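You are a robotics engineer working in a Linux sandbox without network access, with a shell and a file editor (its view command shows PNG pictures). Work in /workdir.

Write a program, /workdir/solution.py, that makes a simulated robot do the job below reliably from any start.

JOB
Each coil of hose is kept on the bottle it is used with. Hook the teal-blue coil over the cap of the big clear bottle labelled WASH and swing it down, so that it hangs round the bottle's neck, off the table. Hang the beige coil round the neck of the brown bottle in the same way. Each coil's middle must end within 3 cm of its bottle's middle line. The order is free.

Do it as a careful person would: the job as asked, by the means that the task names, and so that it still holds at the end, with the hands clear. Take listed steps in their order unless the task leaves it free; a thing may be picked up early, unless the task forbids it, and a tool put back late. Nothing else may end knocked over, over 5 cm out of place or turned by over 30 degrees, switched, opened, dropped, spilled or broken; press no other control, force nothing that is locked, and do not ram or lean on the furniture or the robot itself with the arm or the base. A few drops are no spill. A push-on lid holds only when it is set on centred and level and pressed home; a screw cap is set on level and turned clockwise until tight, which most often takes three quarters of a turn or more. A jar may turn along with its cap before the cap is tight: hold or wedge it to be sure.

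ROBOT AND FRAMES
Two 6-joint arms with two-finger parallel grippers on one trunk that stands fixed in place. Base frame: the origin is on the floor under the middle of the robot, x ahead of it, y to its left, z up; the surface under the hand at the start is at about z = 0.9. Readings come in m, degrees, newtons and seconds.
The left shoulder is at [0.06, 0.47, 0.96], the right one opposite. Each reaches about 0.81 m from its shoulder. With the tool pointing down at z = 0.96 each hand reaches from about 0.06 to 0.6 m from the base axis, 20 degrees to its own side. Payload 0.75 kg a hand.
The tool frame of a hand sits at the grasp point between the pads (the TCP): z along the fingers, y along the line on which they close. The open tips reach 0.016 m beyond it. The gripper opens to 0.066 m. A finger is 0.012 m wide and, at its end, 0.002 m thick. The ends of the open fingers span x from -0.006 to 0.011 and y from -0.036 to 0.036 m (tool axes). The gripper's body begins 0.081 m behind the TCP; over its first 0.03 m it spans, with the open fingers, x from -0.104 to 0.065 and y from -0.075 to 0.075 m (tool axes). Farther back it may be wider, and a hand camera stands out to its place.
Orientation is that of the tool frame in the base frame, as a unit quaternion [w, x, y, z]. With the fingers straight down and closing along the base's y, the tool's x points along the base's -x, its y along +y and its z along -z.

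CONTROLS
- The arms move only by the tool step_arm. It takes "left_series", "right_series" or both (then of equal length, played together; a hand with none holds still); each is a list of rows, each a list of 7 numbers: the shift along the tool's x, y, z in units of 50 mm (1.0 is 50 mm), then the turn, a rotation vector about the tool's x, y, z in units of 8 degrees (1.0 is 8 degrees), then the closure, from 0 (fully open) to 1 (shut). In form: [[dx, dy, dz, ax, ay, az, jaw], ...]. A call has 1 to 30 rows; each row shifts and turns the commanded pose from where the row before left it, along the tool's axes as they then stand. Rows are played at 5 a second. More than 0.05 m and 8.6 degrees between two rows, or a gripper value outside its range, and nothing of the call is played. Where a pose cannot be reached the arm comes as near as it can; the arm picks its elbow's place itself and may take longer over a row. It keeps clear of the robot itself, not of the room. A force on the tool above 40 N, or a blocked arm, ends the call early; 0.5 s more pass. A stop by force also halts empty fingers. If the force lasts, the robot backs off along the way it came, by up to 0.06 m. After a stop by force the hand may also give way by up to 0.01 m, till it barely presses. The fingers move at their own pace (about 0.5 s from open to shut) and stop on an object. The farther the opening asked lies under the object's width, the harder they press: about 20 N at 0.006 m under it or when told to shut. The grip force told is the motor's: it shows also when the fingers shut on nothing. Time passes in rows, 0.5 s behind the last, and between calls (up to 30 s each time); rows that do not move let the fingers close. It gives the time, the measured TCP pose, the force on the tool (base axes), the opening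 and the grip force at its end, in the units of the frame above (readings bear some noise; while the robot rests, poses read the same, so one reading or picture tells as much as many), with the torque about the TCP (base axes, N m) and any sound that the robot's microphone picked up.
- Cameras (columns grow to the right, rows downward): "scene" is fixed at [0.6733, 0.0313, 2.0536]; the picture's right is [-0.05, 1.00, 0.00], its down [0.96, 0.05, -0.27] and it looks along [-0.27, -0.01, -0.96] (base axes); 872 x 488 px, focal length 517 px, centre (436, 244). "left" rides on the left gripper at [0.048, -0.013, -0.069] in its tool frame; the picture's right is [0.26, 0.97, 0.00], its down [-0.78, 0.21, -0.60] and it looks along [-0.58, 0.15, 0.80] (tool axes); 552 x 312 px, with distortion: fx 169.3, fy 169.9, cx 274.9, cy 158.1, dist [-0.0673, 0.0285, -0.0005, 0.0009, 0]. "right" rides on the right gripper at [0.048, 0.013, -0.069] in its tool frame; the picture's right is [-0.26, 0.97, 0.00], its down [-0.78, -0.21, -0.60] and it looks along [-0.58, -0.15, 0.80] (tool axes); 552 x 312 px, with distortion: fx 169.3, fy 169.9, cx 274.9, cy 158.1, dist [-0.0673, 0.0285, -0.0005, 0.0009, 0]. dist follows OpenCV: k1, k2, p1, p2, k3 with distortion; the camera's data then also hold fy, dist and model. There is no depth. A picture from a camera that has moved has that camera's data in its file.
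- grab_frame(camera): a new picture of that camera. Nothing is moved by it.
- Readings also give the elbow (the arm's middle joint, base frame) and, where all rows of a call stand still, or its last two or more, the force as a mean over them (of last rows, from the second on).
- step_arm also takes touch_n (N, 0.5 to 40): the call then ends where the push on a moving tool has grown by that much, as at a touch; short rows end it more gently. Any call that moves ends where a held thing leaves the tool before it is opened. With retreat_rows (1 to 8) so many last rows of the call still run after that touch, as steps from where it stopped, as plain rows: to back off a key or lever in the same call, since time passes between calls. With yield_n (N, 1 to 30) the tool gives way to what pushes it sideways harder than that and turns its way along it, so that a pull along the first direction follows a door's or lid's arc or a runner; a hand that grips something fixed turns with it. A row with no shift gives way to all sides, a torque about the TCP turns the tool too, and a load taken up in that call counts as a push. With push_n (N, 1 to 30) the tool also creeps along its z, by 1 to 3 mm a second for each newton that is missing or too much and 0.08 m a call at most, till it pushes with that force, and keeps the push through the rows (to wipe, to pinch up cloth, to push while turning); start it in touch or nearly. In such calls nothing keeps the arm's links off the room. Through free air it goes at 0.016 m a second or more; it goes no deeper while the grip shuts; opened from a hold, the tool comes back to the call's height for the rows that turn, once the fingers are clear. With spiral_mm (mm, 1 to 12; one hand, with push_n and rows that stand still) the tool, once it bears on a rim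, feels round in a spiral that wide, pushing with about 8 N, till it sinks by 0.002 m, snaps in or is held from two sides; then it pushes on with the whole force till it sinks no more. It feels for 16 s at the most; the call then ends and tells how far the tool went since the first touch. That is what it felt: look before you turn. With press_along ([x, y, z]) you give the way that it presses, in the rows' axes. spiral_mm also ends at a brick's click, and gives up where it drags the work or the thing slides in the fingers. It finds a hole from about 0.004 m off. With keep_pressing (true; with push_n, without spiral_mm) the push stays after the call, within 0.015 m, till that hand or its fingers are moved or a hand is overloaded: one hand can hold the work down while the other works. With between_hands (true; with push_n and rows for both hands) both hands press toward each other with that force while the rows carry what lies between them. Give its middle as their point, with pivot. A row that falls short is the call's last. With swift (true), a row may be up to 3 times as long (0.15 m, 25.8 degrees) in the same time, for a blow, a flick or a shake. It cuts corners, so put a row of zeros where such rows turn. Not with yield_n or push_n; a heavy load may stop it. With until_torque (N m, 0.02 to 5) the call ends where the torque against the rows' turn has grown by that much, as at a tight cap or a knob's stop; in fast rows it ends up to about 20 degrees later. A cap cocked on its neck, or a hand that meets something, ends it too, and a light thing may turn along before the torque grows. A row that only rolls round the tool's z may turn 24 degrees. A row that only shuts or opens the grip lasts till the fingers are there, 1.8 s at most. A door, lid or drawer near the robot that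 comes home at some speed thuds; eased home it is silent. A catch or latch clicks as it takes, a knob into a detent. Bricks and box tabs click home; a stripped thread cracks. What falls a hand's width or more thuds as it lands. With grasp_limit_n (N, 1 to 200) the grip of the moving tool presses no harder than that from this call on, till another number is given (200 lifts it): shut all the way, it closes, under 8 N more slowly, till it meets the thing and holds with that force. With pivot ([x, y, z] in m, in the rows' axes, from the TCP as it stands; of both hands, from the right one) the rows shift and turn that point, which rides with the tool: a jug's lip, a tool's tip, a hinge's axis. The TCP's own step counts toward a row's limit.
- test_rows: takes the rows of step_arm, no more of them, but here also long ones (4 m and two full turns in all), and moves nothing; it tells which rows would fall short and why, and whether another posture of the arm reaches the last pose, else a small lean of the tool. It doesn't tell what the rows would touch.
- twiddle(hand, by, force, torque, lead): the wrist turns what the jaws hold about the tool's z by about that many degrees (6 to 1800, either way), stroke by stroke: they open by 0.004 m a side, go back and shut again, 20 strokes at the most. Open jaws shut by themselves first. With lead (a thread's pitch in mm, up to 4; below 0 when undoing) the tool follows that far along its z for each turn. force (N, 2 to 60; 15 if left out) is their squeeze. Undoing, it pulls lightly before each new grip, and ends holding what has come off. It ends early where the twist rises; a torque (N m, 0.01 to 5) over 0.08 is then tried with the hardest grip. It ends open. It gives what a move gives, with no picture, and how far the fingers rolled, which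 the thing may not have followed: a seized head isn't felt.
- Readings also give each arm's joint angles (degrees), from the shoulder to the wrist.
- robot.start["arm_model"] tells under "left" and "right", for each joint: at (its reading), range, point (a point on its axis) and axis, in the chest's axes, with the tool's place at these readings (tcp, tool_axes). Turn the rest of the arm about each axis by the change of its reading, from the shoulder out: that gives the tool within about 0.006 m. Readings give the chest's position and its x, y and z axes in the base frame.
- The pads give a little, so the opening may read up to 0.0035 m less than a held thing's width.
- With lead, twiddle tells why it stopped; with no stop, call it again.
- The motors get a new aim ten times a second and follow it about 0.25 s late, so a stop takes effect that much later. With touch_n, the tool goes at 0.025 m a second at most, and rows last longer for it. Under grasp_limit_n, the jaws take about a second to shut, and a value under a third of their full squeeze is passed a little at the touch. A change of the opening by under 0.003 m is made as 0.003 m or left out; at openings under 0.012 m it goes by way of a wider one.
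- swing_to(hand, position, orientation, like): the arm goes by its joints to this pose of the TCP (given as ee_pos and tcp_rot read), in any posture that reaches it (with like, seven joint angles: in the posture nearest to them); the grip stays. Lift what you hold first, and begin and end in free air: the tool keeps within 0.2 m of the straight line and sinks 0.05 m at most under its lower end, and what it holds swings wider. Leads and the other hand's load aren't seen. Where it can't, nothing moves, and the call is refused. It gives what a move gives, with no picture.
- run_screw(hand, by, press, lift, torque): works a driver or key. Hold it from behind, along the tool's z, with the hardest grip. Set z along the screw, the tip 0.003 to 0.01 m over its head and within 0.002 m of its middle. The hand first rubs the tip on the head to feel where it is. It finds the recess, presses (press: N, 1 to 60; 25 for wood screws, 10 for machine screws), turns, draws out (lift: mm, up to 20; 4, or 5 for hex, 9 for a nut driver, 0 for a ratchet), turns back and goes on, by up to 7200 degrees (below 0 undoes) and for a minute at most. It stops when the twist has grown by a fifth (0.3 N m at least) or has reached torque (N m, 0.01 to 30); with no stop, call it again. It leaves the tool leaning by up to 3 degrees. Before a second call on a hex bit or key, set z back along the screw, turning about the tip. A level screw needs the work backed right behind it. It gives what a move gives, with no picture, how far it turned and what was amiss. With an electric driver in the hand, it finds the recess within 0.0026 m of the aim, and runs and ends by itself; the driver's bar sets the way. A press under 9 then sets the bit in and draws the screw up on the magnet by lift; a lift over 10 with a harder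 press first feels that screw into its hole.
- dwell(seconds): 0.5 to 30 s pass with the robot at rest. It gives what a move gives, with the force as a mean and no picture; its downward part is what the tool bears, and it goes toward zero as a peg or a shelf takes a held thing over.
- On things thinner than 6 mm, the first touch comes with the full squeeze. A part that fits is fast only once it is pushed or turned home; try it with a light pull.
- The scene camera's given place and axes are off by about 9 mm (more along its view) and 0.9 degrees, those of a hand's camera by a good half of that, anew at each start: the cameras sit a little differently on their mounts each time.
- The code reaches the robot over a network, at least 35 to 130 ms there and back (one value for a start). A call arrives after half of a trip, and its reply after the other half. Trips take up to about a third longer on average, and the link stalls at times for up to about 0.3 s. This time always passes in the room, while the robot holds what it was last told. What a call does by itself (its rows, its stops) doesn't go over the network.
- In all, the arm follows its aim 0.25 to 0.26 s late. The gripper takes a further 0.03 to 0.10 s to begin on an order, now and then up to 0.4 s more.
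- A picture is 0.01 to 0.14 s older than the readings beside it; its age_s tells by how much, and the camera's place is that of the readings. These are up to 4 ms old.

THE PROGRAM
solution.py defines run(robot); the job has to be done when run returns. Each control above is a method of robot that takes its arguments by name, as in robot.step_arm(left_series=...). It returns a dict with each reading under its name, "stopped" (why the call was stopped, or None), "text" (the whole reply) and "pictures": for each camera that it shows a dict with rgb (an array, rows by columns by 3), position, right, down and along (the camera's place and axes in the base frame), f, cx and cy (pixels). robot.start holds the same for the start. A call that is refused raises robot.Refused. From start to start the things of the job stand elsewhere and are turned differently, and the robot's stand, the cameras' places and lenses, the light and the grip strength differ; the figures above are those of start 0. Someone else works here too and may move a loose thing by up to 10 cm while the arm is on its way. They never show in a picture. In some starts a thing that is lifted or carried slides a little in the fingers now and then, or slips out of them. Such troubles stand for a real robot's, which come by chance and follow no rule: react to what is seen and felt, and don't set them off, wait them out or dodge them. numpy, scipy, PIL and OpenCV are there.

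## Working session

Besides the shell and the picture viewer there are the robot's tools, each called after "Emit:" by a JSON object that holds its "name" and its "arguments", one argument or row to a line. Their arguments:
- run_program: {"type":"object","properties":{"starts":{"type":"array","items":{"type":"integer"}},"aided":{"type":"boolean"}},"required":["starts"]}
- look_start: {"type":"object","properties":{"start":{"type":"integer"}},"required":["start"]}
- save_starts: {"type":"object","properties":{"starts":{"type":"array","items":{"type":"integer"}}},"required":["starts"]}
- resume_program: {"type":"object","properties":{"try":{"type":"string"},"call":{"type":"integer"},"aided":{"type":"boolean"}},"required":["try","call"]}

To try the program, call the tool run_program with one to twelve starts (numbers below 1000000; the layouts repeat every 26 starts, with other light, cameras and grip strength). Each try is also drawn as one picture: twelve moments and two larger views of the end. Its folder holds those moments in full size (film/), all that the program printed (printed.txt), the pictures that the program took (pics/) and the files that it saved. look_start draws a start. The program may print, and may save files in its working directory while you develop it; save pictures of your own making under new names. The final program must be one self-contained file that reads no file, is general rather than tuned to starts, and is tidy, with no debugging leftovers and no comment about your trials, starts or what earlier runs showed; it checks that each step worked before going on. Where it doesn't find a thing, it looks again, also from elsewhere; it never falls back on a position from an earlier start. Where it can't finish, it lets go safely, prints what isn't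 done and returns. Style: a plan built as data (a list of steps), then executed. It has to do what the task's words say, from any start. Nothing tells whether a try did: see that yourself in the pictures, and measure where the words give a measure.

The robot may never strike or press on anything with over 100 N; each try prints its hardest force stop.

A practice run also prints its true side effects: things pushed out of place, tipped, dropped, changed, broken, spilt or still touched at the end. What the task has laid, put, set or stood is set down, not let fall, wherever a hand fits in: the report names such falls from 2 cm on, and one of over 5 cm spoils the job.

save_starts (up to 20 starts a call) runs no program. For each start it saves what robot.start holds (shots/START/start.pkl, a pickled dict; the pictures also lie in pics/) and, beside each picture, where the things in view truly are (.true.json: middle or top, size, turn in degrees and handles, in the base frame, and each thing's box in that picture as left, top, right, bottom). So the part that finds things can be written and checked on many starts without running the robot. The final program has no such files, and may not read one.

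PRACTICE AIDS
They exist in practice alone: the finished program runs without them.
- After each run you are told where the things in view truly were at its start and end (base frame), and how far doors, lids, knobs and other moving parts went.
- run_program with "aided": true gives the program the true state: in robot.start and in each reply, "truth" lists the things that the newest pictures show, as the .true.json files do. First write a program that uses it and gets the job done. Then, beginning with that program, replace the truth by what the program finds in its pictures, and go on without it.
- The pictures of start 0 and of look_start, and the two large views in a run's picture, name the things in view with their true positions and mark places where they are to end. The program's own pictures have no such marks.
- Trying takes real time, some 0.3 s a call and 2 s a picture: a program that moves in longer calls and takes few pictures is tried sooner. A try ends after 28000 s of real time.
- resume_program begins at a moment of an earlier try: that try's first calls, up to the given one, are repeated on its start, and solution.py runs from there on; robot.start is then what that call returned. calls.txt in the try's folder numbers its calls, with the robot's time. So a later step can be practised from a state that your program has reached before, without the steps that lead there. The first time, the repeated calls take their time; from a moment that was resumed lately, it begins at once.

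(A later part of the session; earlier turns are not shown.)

```bash
cd /workdir; cat src/p6_job.py
```

```text
# ---------------------------------------------------------------- the job

LOOKOUTS = np.array([(15, 0, 70, 0, 85, 0), (55, 0, 70, 0, 85, 0), (45, -8, 76, 0, 108, 0)]) * DEG  # of the right arm
TRIES_IN_A_GRIP, SETBACKS_FOR_A_COIL, TRIES_TO_WIND_UP = 4, 14, 4


class Job:
    """The steps. Each takes the coil and its bottle, and raises Setback if it has not worked."""

    def __init__(self, robot):
        self.arms = [Arm(robot, side) for side in ("left", "right")]
        self.room = Room(robot, self.arms)
        self.gauged = False
        self.grasp = self.swing = None
        self.way_in = []
        self.tries_left = 0     # at hanging the coil in its present grip

    def _travel(self, joints, near=(), stay_high=False):
        legs = route(self.room, self.arm, self.arm.joints, joints, near)
        self.arm.move(np.vstack(legs[:2] if stay_high else legs))

    def _use(self, arm):
        if arm is not self.arm:
            self.park()
            self.arm = arm

    def _check_room(self, anchor=None):
        if changed := self.room.survey(anchor):
            raise Setback(f"the {changed[0].name} is no longer where it was")

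    def _measure(self, thing):
        """Place the thing by the empty hand's camera, and bring the scene camera into line with that."""
        arm, room = self.arm, self.room
        before, seen = room.poses[thing], room.sight(thing, arm.view())
        pose = seen and standing(thing, seen, 0.025)
        if thing in COILS and seen:
            pose = arm.level(seen, thing.rest) if pose else aloft(seen)
        if pose is None:
            room.lose(thing)
            raise Setback(f"the {thing.name} does not show in the hand's camera")
        room.place(thing, pose)
        self._check_room(thing)
        if length(pose.p - before.p) > 0.05:
            raise Setback(f"the {thing.name} is no longer where it was")

    def _line_up(self, bottle, needed):
        """Measure the held coil, and the bottle against it: by the scene camera where that sees both,
        else by the hand's. Gives the angle by which the coil has slipped."""
        room, view = self.room, self.arm.view()
        slip = measure_in_hand(self.arm, view)
        self._check_room()
        if room.aimed and bottle in room.in_view:
            return slip
        before, seen = room.poses[bottle], room.sight(bottle, view)
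        pose = seen and standing(bottle, seen, 0.025)
        if pose is None:
            if bottle not in room.in_view and (needed or view.share_shown(before.carry(bottle.marks)) > 0.9):
                room.lose(bottle)
                raise Setback(f"the {bottle.name} does not show under the coil")
        elif not (room.aimed and bottle in room.overseen and length(pose.p - before.p) < 0.012):
            if room.place(bottle, pose):
                raise Setback(f"the {bottle.name} is no longer where it was")
        return slip

    def _clear(self, tool, opening, near):
        """This tool pose, if the arm can take it without touching anything."""
        if self.room.hazard(self.arm, self.arm.joints_for(tool)[None], opening, near=[near])[0] > TOO_COSTLY:
            raise Setback(f"the {self.arm.side} hand has no room by the {near.name}")
        return tool

    def _over_coil(self, coil, height):
        pose = self.room.poses[coil]
        return self._clear((pose @ self.grasp.tool).shifted(height * pose.axis), GRASP_OPENING, coil)

    def _hanging(self, bottle, key):
        return self._clear(self.room.poses[bottle] @ self.swing[key] @ self.arm.held.inverse(), self.arm.opening, bottle)

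    def _plan_swing(self, coil, bottle):
        self.swing, cost = choose_swing(self.room, self.arm, self.arm.held, bottle, self.arm.joints)
        if cost > TOO_COSTLY:
            self.tries_left = 0
            raise Setback(f"the {coil.name} cannot be hung in this grip")

    def find(self, coil, bottle):
        """Look by the scene camera, and by the hands' cameras for what it does not show."""
        room = self.room
        lookouts = list(product([self.arm] if self.arm.load else self.arms, LOOKOUTS))
        room.survey()
        while missing := [thing for thing in (bottle, coil) if thing in room.lost and thing is not self.arm.load]:
            if not lookouts:
                raise Setback(f"the {missing[0].name} is not to be seen")
            arm, joints = lookouts.pop(0)
            self._use(arm)
            self._travel(joints * [-np.sign(arm.shoulder[1]), 1, 1, 1, 1, 1])
            view = arm.view()
            for thing in missing:
                if seen := room.sight(thing, view):
                    if pose := standing(thing, seen, 0.04) or (thing in COILS and aloft(seen)):
                        room.place(thing, pose)
            room.survey()

    def gauge(self, coil, bottle):
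        """Before a hand first goes down among the things, put the scene camera right from safe height."""
        if not self.gauged:
            cap = self.room.poses[bottle].p + bottle.top * UP
            self._use(min(self.arms, key=lambda arm: length(cap - arm.shoulder)))
            x, y, _ = outward = unit((cap - self.arm.shoulder) * [1, 1, 0])
            around = Pose(cap + 0.06 * (UP - outward), about(2, np.arctan2(y, x)) @ about(1, np.pi))
            self._travel(vantage(self.room, self.arm, bottle, around, 0.025))
            self._measure(bottle)
            self.gauged = True

    def approach(self, coil, bottle):
        self.grasp = choose_grasp(self.room, coil, bottle)
        self._use(self.grasp.arm)
        self.arm.set_opening(GRASP_OPENING)
        self._travel(self.arm.joints_for(self._over_coil(coil, HOVER)), [coil], stay_high=True)
        self._check_room()
        self._travel(self.arm.joints_for(self._over_coil(coil, HOVER)), [coil])
        self._measure(coil)

    def take(self, coil, bottle):
        """Straddle the coil's wall and shut the fingers on it."""
        arm = self.arm
        if length(arm.tool.p - self._over_coil(coil, HOVER).p) > 0.012:
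            arm.glide(self._over_coil(coil, HOVER))
        arm.glide(self._over_coil(coil, 0.03))
        self._measure(coil)
        arm.glide(self._over_coil(coil, 0.02), self._over_coil(coil, 0.01))
        arm.glide(self._over_coil(coil, 0))
        arm.set_opening(0)
        if not arm.grips_wall:
            raise Setback(f"the fingers have missed the {coil.name}")
        arm.hold(coil, self.grasp.held)
        self.room.lose(coil)
        del self.room.poses[coil]
        self.tries_left = TRIES_IN_A_GRIP * self.grasp.hangs

    def lift(self, coil, bottle):
        self.arm.glide(self.arm.tool.shifted(LIFT * UP), tolerance=0.008)
        if not self.grasp.hangs:
            raise Setback(f"the {coil.name} has to be laid in a better place and taken anew")
        measure_in_hand(self.arm, self.arm.view())
        self._check_room()

    def carry(self, coil, bottle):
        """Bring the coil high up beside its bottle's cap, where the cameras see both."""
        self._plan_swing(coil, bottle)
        self._travel(vantage(self.room, self.arm, bottle, self._hanging(bottle, OVER), 0.01))
        self._line_up(bottle, needed=True)

    def poise(self, coil, bottle):
        """Hold the coil tilted over the cap; if it has slipped on the way, find a new way to hang it."""
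        for _ in range(2):
            self._plan_swing(coil, bottle)
            self._travel(self.arm.joints_for(self._hanging(bottle, OVER)), [bottle])
            if self._line_up(bottle, needed=False) < 9 * DEG:
                break

    def hook(self, coil, bottle):
        """Lower the tilted coil till its low side is behind the cap."""
        for key in (OVER, HOOKED):
            self.arm.glide(self._hanging(bottle, key))
        if measure_in_hand(self.arm, self.arm.view()) > 20 * DEG:
            raise Setback(f"the {coil.name} has been turned aside on its way over the cap")

    def swing_down(self, coil, bottle):
        poses = [self._hanging(bottle, key) for key in (HOOKED, SWINGING, SEATED)]
        self.arm.glide(*poses[1:], tolerance=0.004)
        self.way_in = [self.arm.joints_for(pose) for pose in poses[:2]]

    def let_go(self, coil, bottle):
        """Open just enough, and draw the fingers out the way they came."""
        arm = self.arm
        arm.hold(None, None)
        self.room.poses[coil] = self.room.seat(bottle)
        arm.set_opening(arm.opening + RELEASE_GAIN + 0.002)
        arm.move(np.array(self.way_in[::-1]), 0.3, 0.008)

    def park(self, coil=None, bottle=None):
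        if np.abs(self.arm.joints - self.arm.home).max() > 5 * DEG:
            self._travel(self.arm.home, COILS + BOTTLES)

    def verify(self, coil, bottle):
        self.find(coil, bottle)
        if not self.room.hangs(coil, bottle):
            raise Setback(f"the {coil.name} does not hang on the {bottle.name}")

    def back_off(self, coil, bottle):
        """Go straight up from wherever the hand is."""
        rising = route(self.room, self.arm, self.arm.joints, self.arm.joints, COILS + BOTTLES)[0]
        if len(rising) > 1:
            self.arm.move(rising, 0.6, 0.01)

    def lay_down(self, coil, bottle):
        """Set the held coil on the bench, with the hand as it was when it took it."""
        arm = self.arm
        berth = choose_berth(self.room, self.grasp, bottle)
        hover = arm.joints_for(berth.shifted(HOVER * UP))
        self._travel(hover, stay_high=True)
        self._check_room()
        self._travel(hover)
        arm.glide(berth.shifted(0.02 * UP), tolerance=0.006)
        with suppress(Setback):
            arm.glide(berth, tolerance=np.inf)
        arm.hold(None, None)
        self.room.poses[coil] = aloft(berth @ self.grasp.tool.inverse())
        arm.set_opening(GRASP_OPENING)
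        arm.glide(berth.shifted(HOVER * UP), tolerance=0.008)

    def remedy(self, give_up):
        """The actions that take a coil's task up again after a setback, or wind it up safely."""
        self.room.mishaps.append(self.arm.tool)
        self.tries_left -= 1
        if not self.arm.grips_wall:
            self.arm.hold(None, None)
        if self.arm.load and self.tries_left > 0 and not give_up:
            return (Job.back_off, Job.find) + HANG + FINISH
        clear_away = (Job.back_off,) + (Job.lay_down,) * bool(self.arm.load) + (Job.park,)
        return clear_away if give_up else clear_away + TAKE + HANG + FINISH


TAKE = (Job.find, Job.gauge, Job.approach, Job.take, Job.lift)
HANG = (Job.carry, Job.poise, Job.hook, Job.swing_down, Job.let_go)
FINISH = (Job.park, Job.verify)


@dataclass(frozen=True)
class Step:
    action: callable
    coil: Thing
    bottle: Thing


def make_plan():
    """Hang one coil after the other, then see that both still hang."""
    return ([Step(action, *pair) for pair in PAIRS for action in TAKE + HANG + FINISH]
            + [Step(Job.verify, *pair) for pair in PAIRS])


def execute(job, plan, refused):
    pending, setbacks = list(plan), Counter()
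    while pending:
        step = pending.pop(0)
        if step.action in TAKE[1:] + HANG and job.room.hangs(step.coil, step.bottle):
            continue
        try:
            step.action(job, step.coil, step.bottle)
        except (Setback, refused) as setback:
            print(f"{step.action.__name__}: {setback}")
            setbacks[step.coil] += 1
            overdrawn = setbacks[step.coil] - SETBACKS_FOR_A_COIL
            remedy = job.remedy(give_up=overdrawn >= 0) if overdrawn < TRIES_TO_WIND_UP else ()
            pending = ([Step(action, step.coil, step.bottle) for action in remedy]
                       + list(dropwhile(lambda later: later.coil is step.coil, pending)))


def run(robot):
    job = Job(robot)
    execute(job, make_plan(), robot.Refused)
    for coil, bottle in PAIRS:
        if job.room.hangs(coil, bottle):
            offset = length((job.room.poses[coil].p - job.room.poses[bottle].p)[:2])
            print(f"Done: the {coil.name} hangs on the {bottle.name}, {1000 * offset:.0f} mm from its middle line.")
        else:
            print(f"Not done: the {coil.name} does not hang on the {bottle.name}.")
```

```bash
cd /workdir; cat src/p1_geometry.py src/p2_vision.py
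```

```text
"""Hang each coil of hose round the neck of its bottle.

The scene camera finds the things. A hand's camera measures the coil before it is taken and as it
sits in the fingers; the scene camera then lines the held coil up with the cap.
Lengths are in metres and angles in radians; places are in the base frame unless named otherwise.
"""
from collections import Counter
from contextlib import suppress
from copy import copy
from dataclasses import dataclass, field, replace
from functools import cache
from itertools import dropwhile, product

import cv2
import numpy as np
from scipy.interpolate import make_interp_spline
from scipy.ndimage import map_coordinates, maximum_position
from scipy.optimize import minimize
from scipy.spatial.transform import Rotation

DEG = np.pi / 180
UP = np.array([0.0, 0.0, 1.0])
BENCH_Z = 0.9


class Setback(Exception):
    """A step did not work out; the task it belongs to has to be taken up again."""


# ---------------------------------------------------------------- geometry

def unit(v):
    return v / np.maximum(np.linalg.norm(v, axis=-1, keepdims=True), 1e-12)


def length(v):
    return float(np.linalg.norm(v))


def about(axis, angle):
    """Rotation matrices about a coordinate axis (0, 1 or 2)."""
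    angle = np.asarray(angle, float)
    i, j = (axis + 1) % 3, (axis + 2) % 3
    matrix = np.zeros(angle.shape + (3, 3))
    matrix[..., axis, axis] = 1
    matrix[..., i, i] = matrix[..., j, j] = np.cos(angle)
    matrix[..., j, i] = np.sin(angle)
    matrix[..., i, j] = -np.sin(angle)
    return matrix


def turn(rotation_vector):
    return Rotation.from_rotvec(rotation_vector).as_matrix()


def turn_vector(matrix):
    return Rotation.from_matrix(matrix).as_rotvec()


def turn_between(a, b):
    """The smallest rotation that takes the unit vector a to the unit vector b."""
    axis = np.cross(a, b)
    return turn(unit(axis) * np.arctan2(length(axis), a @ b))


@dataclass(frozen=True)
class Pose:
    """A place p and axes R; both may carry leading batch dimensions."""
    p: np.ndarray
    R: np.ndarray = field(default_factory=lambda: np.eye(3))

    def __matmul__(self, other):
        return Pose(self.p + (self.R @ other.p[..., None])[..., 0], self.R @ other.R)

    def __getitem__(self, index):
        return Pose(self.p[index], self.R[index])

    def inverse(self):
        back = np.swapaxes(self.R, -1, -2)
        return Pose(-(back @ self.p[..., None])[..., 0], back)

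    def carry(self, points):
        return points @ np.swapaxes(self.R, -1, -2) + self.p[..., None, :]

    def shifted(self, by):
        return Pose(self.p + by, self.R)

    @property
    def axis(self):
        return self.R[..., 2]

    @property
    def lean(self):
        return np.arccos(np.clip(self.R[..., 2, 2], -1, 1))


def grid(*axes):
    """All combinations of the given values, one to a row."""
    return np.array(list(product(*axes)), float)


def between(a, b, count):
    """`count` evenly spaced poses from just after a up to b."""
    share = np.linspace(0, 1, count + 1)[1:, None]
    return Pose(a.p + share * (b.p - a.p), turn(share * turn_vector(b.R @ a.R.T)) @ a.R)


def pairings(outer, inner):
    """Every pose of `outer` followed by every one of `inner`, along the first batch dimension."""
    pairs = outer[(slice(None),) + (None,) * (inner.p.ndim - 1)] @ inner
    return Pose(pairs.p.reshape(-1, *inner.p.shape[1:]), pairs.R.reshape(-1, *inner.R.shape[1:]))


def shifts(xs, ys, zs):
    places = grid(xs, ys, zs)
    return Pose(places, np.tile(np.eye(3), (len(places), 1, 1)))


def turns_about(pivot, turns):
    return Pose(pivot - turns @ pivot, turns)


def angle_between(a, b):
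    return length(turn_vector(a.R.T @ b.R))


def ring_points(radius, count, z=0.0):
    angle = np.arange(count) * 2 * np.pi / count
    return np.c_[radius * np.cos(angle), radius * np.sin(angle), np.full(count, z)]


def rounded_box(r0, r1, z0, z1, corner):
    """A rectangle with round corners in the (radius, height) plane, anticlockwise."""
    centres = [(r1 - corner, z0 + corner), (r1 - corner, z1 - corner),
               (r0 + corner, z1 - corner), (r0 + corner, z0 + corner)]
    return [(r + corner * np.cos(a), z + corner * np.sin(a))
            for k, (r, z) in enumerate(centres) for a in np.linspace(k - 1, k, 13) * np.pi / 2]


class Surface:
    """Points and outward normals of a profile turned about the z axis.
    One that can hide a part of its own outline comes with its signed distance."""

    def __init__(self, profile, distance=None, around=160, spacing=0.003):
        profile = np.asarray(profile, float)
        self.distance = distance
        places, normals = [], []
        for a, b in zip(profile[:-1], profile[1:]):
            count = int(np.ceil(length(b - a) / spacing))
            for k in range(count):
                places.append(a + (b - a) * (k + 0.5) / count)
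                normals.append(unit(np.array([b[1] - a[1], a[0] - b[0]])))
        outward = ring_points(1.0, around)[:, None]
        self.points, self.normals = ((v[:, :1] * outward + v[:, 1:] * UP).reshape(-1, 3)
                                     for v in (np.array(places), np.array(normals)))


class Solid:
    """Signed distance to an upright solid of revolution that stands on the bench."""
    CELL, REACH, HEIGHT = 0.001, 0.25, 0.45

    def __init__(self, profile):
        profile = np.asarray(profile, float)
        cells = np.stack(np.mgrid[0:self.REACH:self.CELL, 0:self.HEIGHT:self.CELL], -1)
        distance = np.full(cells.shape[:2], np.inf)
        for a, b in zip(profile[:-1], profile[1:]):
            share = np.clip((cells - a) @ (b - a) / ((b - a) @ (b - a)), 0, 1)
            distance = np.minimum(distance, np.linalg.norm(cells - a - share[..., None] * (b - a), axis=-1))
        inside = cells[..., 0] < np.interp(cells[..., 1], profile[:, 1], profile[:, 0], right=0)
        self.table = np.where(inside, -distance, distance)

    def __call__(self, offsets):
        index = np.stack([np.hypot(offsets[..., 0], offsets[..., 1]), offsets[..., 2]]) / self.CELL
        return map_coordinates(self.table, index, order=1, mode="nearest")


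# ---------------------------------------------------------------- the things

def ramp(value, low, high):
    return np.clip((value - low) / (high - low), 0, 1)


def excess(a, b):
    return (a - b) / (a + b + 0.04)


def is_teal(r, g, b):
    return ramp(excess(b, r), 0.1, 0.22) * ramp((g - r) / (np.abs(b - r) + 0.01), 0.3, 0.38)


def is_blue(r, g, b):
    return ramp(excess(b, r), 0.1, 0.22) * ramp((g - r) / (np.abs(b - r) + 0.01), 0.46, 0.39)


def is_beige(r, g, b):
    glare = ramp(g, 0.9, 1)
    return (ramp(excess(g, b) + 0.018 * glare, 0.03, 0.05) * ramp(g, 0.25, 0.4)
            * ramp(np.abs(excess(r, g) - 0.015) - 0.04 * glare, 0.07, 0.04))


def is_brown(r, g, b):
    return ramp(excess(r, g), 0.04, 0.09) * ramp(r, 0.55, 0.42)


def is_black(r, g, b):
    return ramp(np.abs(excess(r, g)) + np.abs(excess(b, g)), 0.13, 0.07) * ramp(g, 0.7, 0.58)


def is_dark(r, g, b):
    return ramp(r + g + b, 1.35, 0.95)


@dataclass(frozen=True)
class Colour:
    likeness: callable      # how much a pixel is of it
    contrast: tuple         # the channel mix that drops at its edges
    pale: bool = False      # whether it burns out to white in a bright picture


TEAL, BLUE, BEIGE = Colour(is_teal, (-1, 0, 1)), Colour(is_blue, (-1, 0, 1)), Colour(is_beige, (1, 1, -2), pale=True)
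BROWN, BLACK, DARK = Colour(is_brown, (1, -1.5, -0.5)), Colour(is_black, (-2, 1.5, 0)), Colour(is_dark, (-1 / 3,) * 3)


@dataclass(frozen=True, eq=False)
class Thing:
    """Something to be found. A coil's frame is at its middle, a bottle's under its foot."""
    name: str
    parts: tuple            # each a surface with its colour
    distance: callable      # from points in its own frame to its skin
    marks: np.ndarray       # points that a camera has to see to measure it
    rest: float             # height of its frame when it is on the bench
    seen_at: float = 0.0    # height of its coloured patch in its own frame
    top: float = 0.0
    seat: float = 0.0       # height at which its shoulder bears a coil


COIL_RADIUS, COIL_HALF_WIDTH, COIL_HALF_HEIGHT, HOSE_RADIUS = 0.055, 0.0075, 0.008, 0.0045


def coil_distance(local):
    across = np.abs(np.hypot(local[..., 0], local[..., 1]) - COIL_RADIUS) - COIL_HALF_WIDTH + HOSE_RADIUS
    along = np.abs(local[..., 2]) - COIL_HALF_HEIGHT + HOSE_RADIUS
    return np.hypot(np.maximum(across, 0), np.maximum(along, 0)) - HOSE_RADIUS


COIL_SECTION = rounded_box(COIL_RADIUS - COIL_HALF_WIDTH, COIL_RADIUS + COIL_HALF_WIDTH,
                           -COIL_HALF_HEIGHT, COIL_HALF_HEIGHT, HOSE_RADIUS)
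COIL_SURFACE = Surface(COIL_SECTION + COIL_SECTION[:1], coil_distance)
BROWN_SHOULDER = [(0.048, 0.1), (0.048, 0.125), (0.0474, 0.134), (0.046, 0.142), (0.0438, 0.15), (0.0408, 0.158),
                  (0.036, 0.166), (0.03, 0.174), (0.0225, 0.182), (0.017, 0.186)]
BROWN_CAP = rounded_box(0, 0.0212, 0.204, 0.223, 0.002)[:26]
BROWN_SOLID = Solid([(0.048, 0.0), *BROWN_SHOULDER, (0.017, 0.203), (0.0217, 0.204), (0.0217, 0.223), (0, 0.2231)])
WASH_CAP = rounded_box(0, 0.0236, 0.188, 0.2105, 0.002)[:26]
WASH_SOLID = Solid([(0.0505, 0.0), (0.05, 0.118), (0.0465, 0.135), (0.0405, 0.153), (0.033, 0.165), (0.022, 0.177),
                    (0.022, 0.186), (0.0255, 0.187), (0.0255, 0.211), (0, 0.2111)])
COIL_LINE = ring_points(COIL_RADIUS, 24)
COIL_CORNERS = np.insert(COIL_SECTION[::4], 1, 0, axis=1)
COIL_REST = 0.013    # height of a coil's middle on the bench

TEAL_COIL = Thing("teal-blue coil", ((COIL_SURFACE, TEAL),), coil_distance, COIL_LINE, BENCH_Z + COIL_REST)
BEIGE_COIL = Thing("beige coil", ((COIL_SURFACE, BEIGE),), coil_distance, COIL_LINE, BENCH_Z + COIL_REST)
WASH_BOTTLE = Thing("WASH bottle", ((Surface(WASH_CAP), BLUE),),
                    WASH_SOLID, ring_points(0.026, 16, 0.205), BENCH_Z, seen_at=0.205, top=0.211, seat=0.139)
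BROWN_BOTTLE = Thing("brown bottle", ((Surface(BROWN_SHOULDER, BROWN_SOLID), BROWN), (Surface(BROWN_CAP), BLACK)),
                     BROWN_SOLID, ring_points(0.023, 16, 0.218), BENCH_Z, seen_at=0.14, top=0.223, seat=0.149)
COILS, BOTTLES = (TEAL_COIL, BEIGE_COIL), (WASH_BOTTLE, BROWN_BOTTLE)
PAIRS = tuple(zip(COILS, BOTTLES))


# ---------------------------------------------------------------- seeing

SURE = 0.42     # score from which a sighting counts
CLEAN = 0.8     # support from which there is no need to search on
ALOFT_SLACK = (0.01, 0.01, 0.008, 0.15, 0.15, 0.001)


class View:
    """One picture, white-balanced on the bench, with the pose of its camera.
    The tint is best taken from a picture in which little hides the bench."""

    def __init__(self, picture, tint=None):
        raw = picture["rgb"].astype(np.float32)
        self.height, self.width = raw.shape[:2]
        axes = np.array([picture[name] for name in ("right", "down", "along")], float).T
        self.pose = Pose(np.array(picture["position"], float), Rotation.from_matrix(axes).as_matrix())
        self.focal = np.array([picture["f"], picture.get("fy", picture["f"])])
        self.centre = np.array([picture["cx"], picture["cy"]])
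        self.lens = np.array(picture.get("dist", np.zeros(5)), float)
        self.hidden = np.zeros((self.height, self.width), np.uint8)
        level, own_tint = self._bench_light(raw)
        self.tint = own_tint if tint is None else tint
        smooth = cv2.GaussianBlur(raw, (0, 0), 0.8)
        self.burnt = ramp(smooth[..., 2], 244, 253)
        self.rgb = (smooth / (level * self.tint)).astype(np.float32)
        r, g, b = cv2.split(self.rgb)   # where blue is burnt out, white has no hue and blue is bluer than it looks
        self.rgb[..., 2] += self.burnt * np.maximum(np.maximum(r, g) - b, 0.45 * (b - g))
        self._colours = {}

    def _bench_light(self, raw):
        pixels = self.project(grid(np.arange(0.3, 0.75, 0.005), np.arange(-0.5, 0.6, 0.005), [BENCH_Z]))
        seen = self.sample(raw, pixels[self.shows(pixels)])
        seen = seen[(seen.min(1) > 0.68 * seen.max(1)) & (seen.min(1) > 110)]
        level = np.percentile(seen.mean(1), 75) if len(seen) > 500 else 220
        unburnt = seen[(seen.max(1) < 248) & (seen.mean(1) > 0.6 * level)]
        return level, np.median(unburnt / unburnt.mean(1, keepdims=True), 0) if len(unburnt) > 40 else np.ones(3)

    def project(self, points):
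        """Points to pixels; what lies behind the camera or far aside lands far outside the picture."""
        local = (points - self.pose.p) @ self.pose.R
        depth = np.maximum(local[..., 2], 1e-4)
        x, y = local[..., 0] / depth, local[..., 1] / depth
        r2, xy = np.minimum(x * x + y * y, 4.0), np.clip(x * y, -2, 2)
        k1, k2, p1, p2, k3 = self.lens
        gain = 1 + r2 * (k1 + r2 * (k2 + r2 * k3))
        u = x * gain + 2 * p1 * xy + p2 * (r2 + 2 * np.minimum(x * x, 4))
        v = y * gain + 2 * p2 * xy + p1 * (r2 + 2 * np.minimum(y * y, 4))
        return np.stack([u, v], -1) * self.focal + self.centre

    def on_level(self, pixel, z):
        """Where the ray through a pixel meets the level z, or None."""
        matrix = np.array([[self.focal[0], 0, self.centre[0]], [0, self.focal[1], self.centre[1]], [0, 0, 1]])
        x, y = cv2.undistortPoints(np.array([[pixel]], float), matrix, self.lens)[0, 0]
        ray = self.pose.R @ [x, y, 1]
        far = (z - self.pose.p[2]) / ray[2]
        return self.pose.p + far * ray if far > 0 else None

    def shows(self, pixels):
        inside = np.all((pixels > 2) & (pixels < [self.width - 3, self.height - 3]), -1)
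        index = np.where(inside[..., None], pixels, 0).round().astype(int)
        return inside & (self.hidden[index[..., 1], index[..., 0]] == 0)

    def share_shown(self, points):
        return self.shows(self.project(points)).mean(-1)

    def hide(self, points, margin):
        """Leave out of all fits the part of the picture that this convex body covers."""
        pixels = self.project(points)
        pixels = pixels[np.abs(pixels).max(1) < 5000]
        if len(pixels) > 2:
            hull = cv2.convexHull(pixels.round().astype(np.int32))
            cv2.fillConvexPoly(self.hidden, hull, 1)
            cv2.polylines(self.hidden, [hull], True, 1, 2 * margin + 1)

    def hide_coil(self, pose):
        sections = pose.carry(about(2, np.linspace(0, 2 * np.pi, 25)).dot(COIL_CORNERS.T).swapaxes(1, 2))
        for pair in zip(sections[:-1], sections[1:]):
            self.hide(np.vstack(pair), 2)

    @staticmethod
    def sample(image, pixels):
        index = np.stack([pixels[..., 1], pixels[..., 0]])
        if image.ndim == 2:
            return map_coordinates(image, index, order=1, mode="nearest")
        return np.stack([map_coordinates(image[..., k], index, order=1, mode="nearest") for k in range(3)], -1)

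    def likeness(self, colour):
        """How much each pixel is of the colour. Burnt-out streaks within a pale one belong to it."""
        if colour not in self._colours:
            likeness = colour.likeness(*cv2.split(self.rgb))
            if colour.pale:
                closed = cv2.morphologyEx(likeness, cv2.MORPH_CLOSE, cv2.getStructuringElement(cv2.MORPH_ELLIPSE, (17, 17)))
                likeness = np.maximum(likeness, closed * cv2.dilate(self.burnt, np.ones((5, 5))))
            self._colours[colour] = likeness
        return self._colours[colour]

    def pixel_size(self, points):
        return np.maximum((points - self.pose.p) @ self.pose.axis, 0.02) / self.focal[0]

    def outline(self, surface, pose):
        """Evenly spread points, with normals, where the line of sight grazes the surface."""
        eye = (self.pose.p - pose.p) @ pose.R
        slant = np.abs(np.sum(unit(surface.points - eye) * surface.normals, 1))
        grazing = np.flatnonzero(slant < 0.08)
        grazing = grazing[np.argsort(slant[grazing])]
        cells = np.floor(self.project(pose.carry(surface.points[grazing])) / 3) @ [1, 1e5]
        chosen = grazing[np.unique(cells, return_index=True)[1]]
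        points, normals = surface.points[chosen], surface.normals[chosen]
        if surface.distance:
            beside = points + 0.002 * normals
            rays = beside[:, None] + np.linspace(-0.12, 0.12, 49)[:, None] * unit(beside - eye)[:, None]
            bare = surface.distance(rays).min(1) > 0
            points, normals = points[bare], normals[bare]
        return pose.carry(points), normals @ pose.R.T

    def edges(self, points, normals, colour, reach):
        """For outline points: how far out along its normal the edge lies (nan if there is none
        within `reach` pixels), and whether the picture can show that point.
        A pale thing may go on unseen where the picture is burnt out, so an edge there only pushes outward."""
        size = self.pixel_size(points)
        steps = np.arange(-reach - 3, reach + 3.1, 0.5)
        pixels = self.project(points[:, None] + (steps * size[:, None])[..., None] * normals[:, None])
        shown, like = self.shows(pixels), self.sample(self.likeness(colour), pixels)
        level = self.sample(self.rgb, pixels) @ colour.contrast
        burnt = (self.sample(self.burnt, pixels) > 0.5) & colour.pale
        inside, outside = np.maximum(like[:, 2:-10], like[:, :-12]), like[:, 12:]
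        drop = level[:, 4:-8] - level[:, 8:-4]
        score = np.where(shown[:, 2:-10] & shown[:, 10:-2] & (inside > 0.5) & (outside < 0.5), drop, 0)
        score[burnt[:, 12:] & (steps[6:-6] < 0)] = 0
        best = np.clip(np.argmax(score * (1 - 0.5 * (steps[6:-6] / reach) ** 2), 1), 1, score.shape[1] - 2)
        rows = np.arange(len(points))
        before, peak, after = (drop[rows, best + k] for k in (-1, 0, 1))
        fraction = np.clip((after - before) / np.maximum(4 * peak - 2 * before - 2 * after, 1e-6), -1, 1)
        offset = (steps[6:-6][best] + 0.5 * fraction) * size
        found, middle = score[rows, best] > 0.025, len(steps) // 2
        blind = ~found & burnt[:, middle] & burnt[:, middle + 4]
        return np.where(found, offset, np.nan), shown[:, middle - 4] & shown[:, middle + 4] & ~blind


@dataclass
class Sighting:
    pose: Pose
    support: float      # share of the outline in view that lies on edges of the picture
    shown: float        # share of the outline that is in view
    count: int

    @property
    def score(self):
        return self.support * np.sqrt(self.shown) * min(self.count / 20, 1)


def settle(measure, pose, slack, reaches):
    """Move a pose till the outline that `measure(pose, reach)` gives lies on the picture's edges.
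    `slack` is how far it is expected to move: along x, y, z and about x, y, z."""
    start, slack = pose, np.asarray(slack, float)
    for reach in reaches:
        points, normals, size, offset, shown = measure(pose, reach)
        found = ~np.isnan(offset)
        slope = (np.c_[normals, np.cross(points - pose.p, normals)] / size[:, None] * slack)[found]
        miss = (offset / size)[found]
        gone = np.r_[pose.p - start.p, turn_vector(pose.R @ start.R.T)] / slack
        step, weight = np.zeros(6), np.ones(len(miss))
        for spread in (reach, reach / 2, reach / 4, reach / 4):
            weight = 0.3 / (1 + ((miss - slope @ step) / max(spread, 0.7)) ** 2) ** 2
            step = np.linalg.solve(slope.T * weight @ slope + np.eye(6), slope.T @ (weight * miss) - gone)
        pose = Pose(pose.p + step[:3] * slack[:3], turn(step[3:] * slack[3:]) @ pose.R)
    count = int(np.sum(np.abs(miss - slope @ step) < 1.5))
    return Sighting(pose, count / max(shown.sum(), count, 1), shown.sum() / max(len(shown), 1), count)


def fit(view, thing, pose, slack):
    def measure(at, within):
        columns = []
        for surface, colour in thing.parts:
            points, normals = view.outline(surface, at)
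            columns.append((points, normals, view.pixel_size(points), *view.edges(points, normals, colour, within)))
        return [np.concatenate(column) for column in zip(*columns)]

    reach = int(np.clip(0.009 / view.pixel_size(pose.p + thing.seen_at * UP), 6, 12))
    return settle(measure, pose, slack, (reach, reach, reach, max(reach // 2, 4), 4, 3, 3))


def filling(view, colour, points, normals, moves, depth):
    """For each move of an outline: by how much more the colour shows inside it than outside."""
    likeness = view.likeness(colour)
    pick = np.linspace(0, len(points) - 1, min(len(points), 120)).astype(int)
    inner, outer = (view.project(moves.carry(points[pick] + side * normals[pick])) for side in (-depth, depth))
    step = view.sample(likeness, inner) - view.sample(likeness, outer)
    return np.sum(step * (view.shows(inner) & view.shows(outer)), 1) / max(len(pick), 1)


def best_move(view, thing, pose, moves):
    score = sum(filling(view, colour, *view.outline(surface, pose), moves, 0.005) for surface, colour in thing.parts)
    return moves[np.argmax(score)] @ pose


def seek(view, thing, pose, radius, slack):
    """Fit the thing where its colours fill its outline best, within `radius` of a pose."""
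    span = np.linspace(-radius, radius, 21)
    return fit(view, thing, best_move(view, thing, pose, shifts(span, span, [0])), slack)


def seek_aloft(view, coil, pose, radius):
    """The same for a coil that is off the bench and may be tilted any way."""
    span, near, leans = np.linspace(-radius, radius, 21), np.linspace(-0.012, 0.012, 7), np.linspace(-28, 28, 5) * DEG
    pose = best_move(view, coil, Pose(pose.p), shifts(span, span, [0]))
    moves = pairings(shifts(near, near, [0]), turns_about(pose.p, turn(grid(leans, leans, [0]))))
    return fit(view, coil, best_move(view, coil, pose, moves), ALOFT_SLACK)


def patches(view, thing):
    """Poses on the bench for the largest patches of the thing's colour."""
    _, colour = thing.parts[0]
    mask = ((view.likeness(colour) > 0.5) & (view.hidden == 0)).astype(np.uint8)
    count, labels, stats, centres = cv2.connectedComponentsWithStats(mask)
    areas, centres = stats[1:, cv2.CC_STAT_AREA], centres[1:]
    if thing in BOTTLES and count > 1:
        thickness = cv2.distanceTransform(mask, cv2.DIST_L2, 5)
        rows, columns = np.transpose(maximum_position(thickness, labels, np.arange(1, count)))
        areas, centres = np.pi * thickness[rows, columns] ** 2, np.c_[columns, rows]
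    poses = []
    for area, centre in sorted(zip(areas, map(tuple, centres)), reverse=True):
        place = view.on_level(centre, thing.rest + thing.seen_at)
        if place is not None and 0.15 < place[0] < 0.9 and abs(place[1]) < 0.9:
            if 2e-4 < area * view.pixel_size(place) ** 2 < 0.05:
                poses.append(Pose(np.r_[place[:2], thing.rest]))
    return poses[:8]


def locate(view, thing, guess, slack, elsewhere=()):
    """A sighting of the thing near the guess, else wherever the picture shows it, else None."""
    def search(pose, radius):
        if pose.p[2] > thing.rest + 0.02:
            return seek_aloft(view, thing, pose, radius)
        return seek(view, thing, pose, radius, slack)

    found = [] if guess is None else [search(guess, 0.03)]
    if not (found and found[0].score > SURE and found[0].support > CLEAN):
        found += [search(pose, 0.05) for pose in (*patches(view, thing), *elsewhere)]
    return max((seen for seen in found if seen.score > SURE), key=lambda seen: seen.score, default=None)
```

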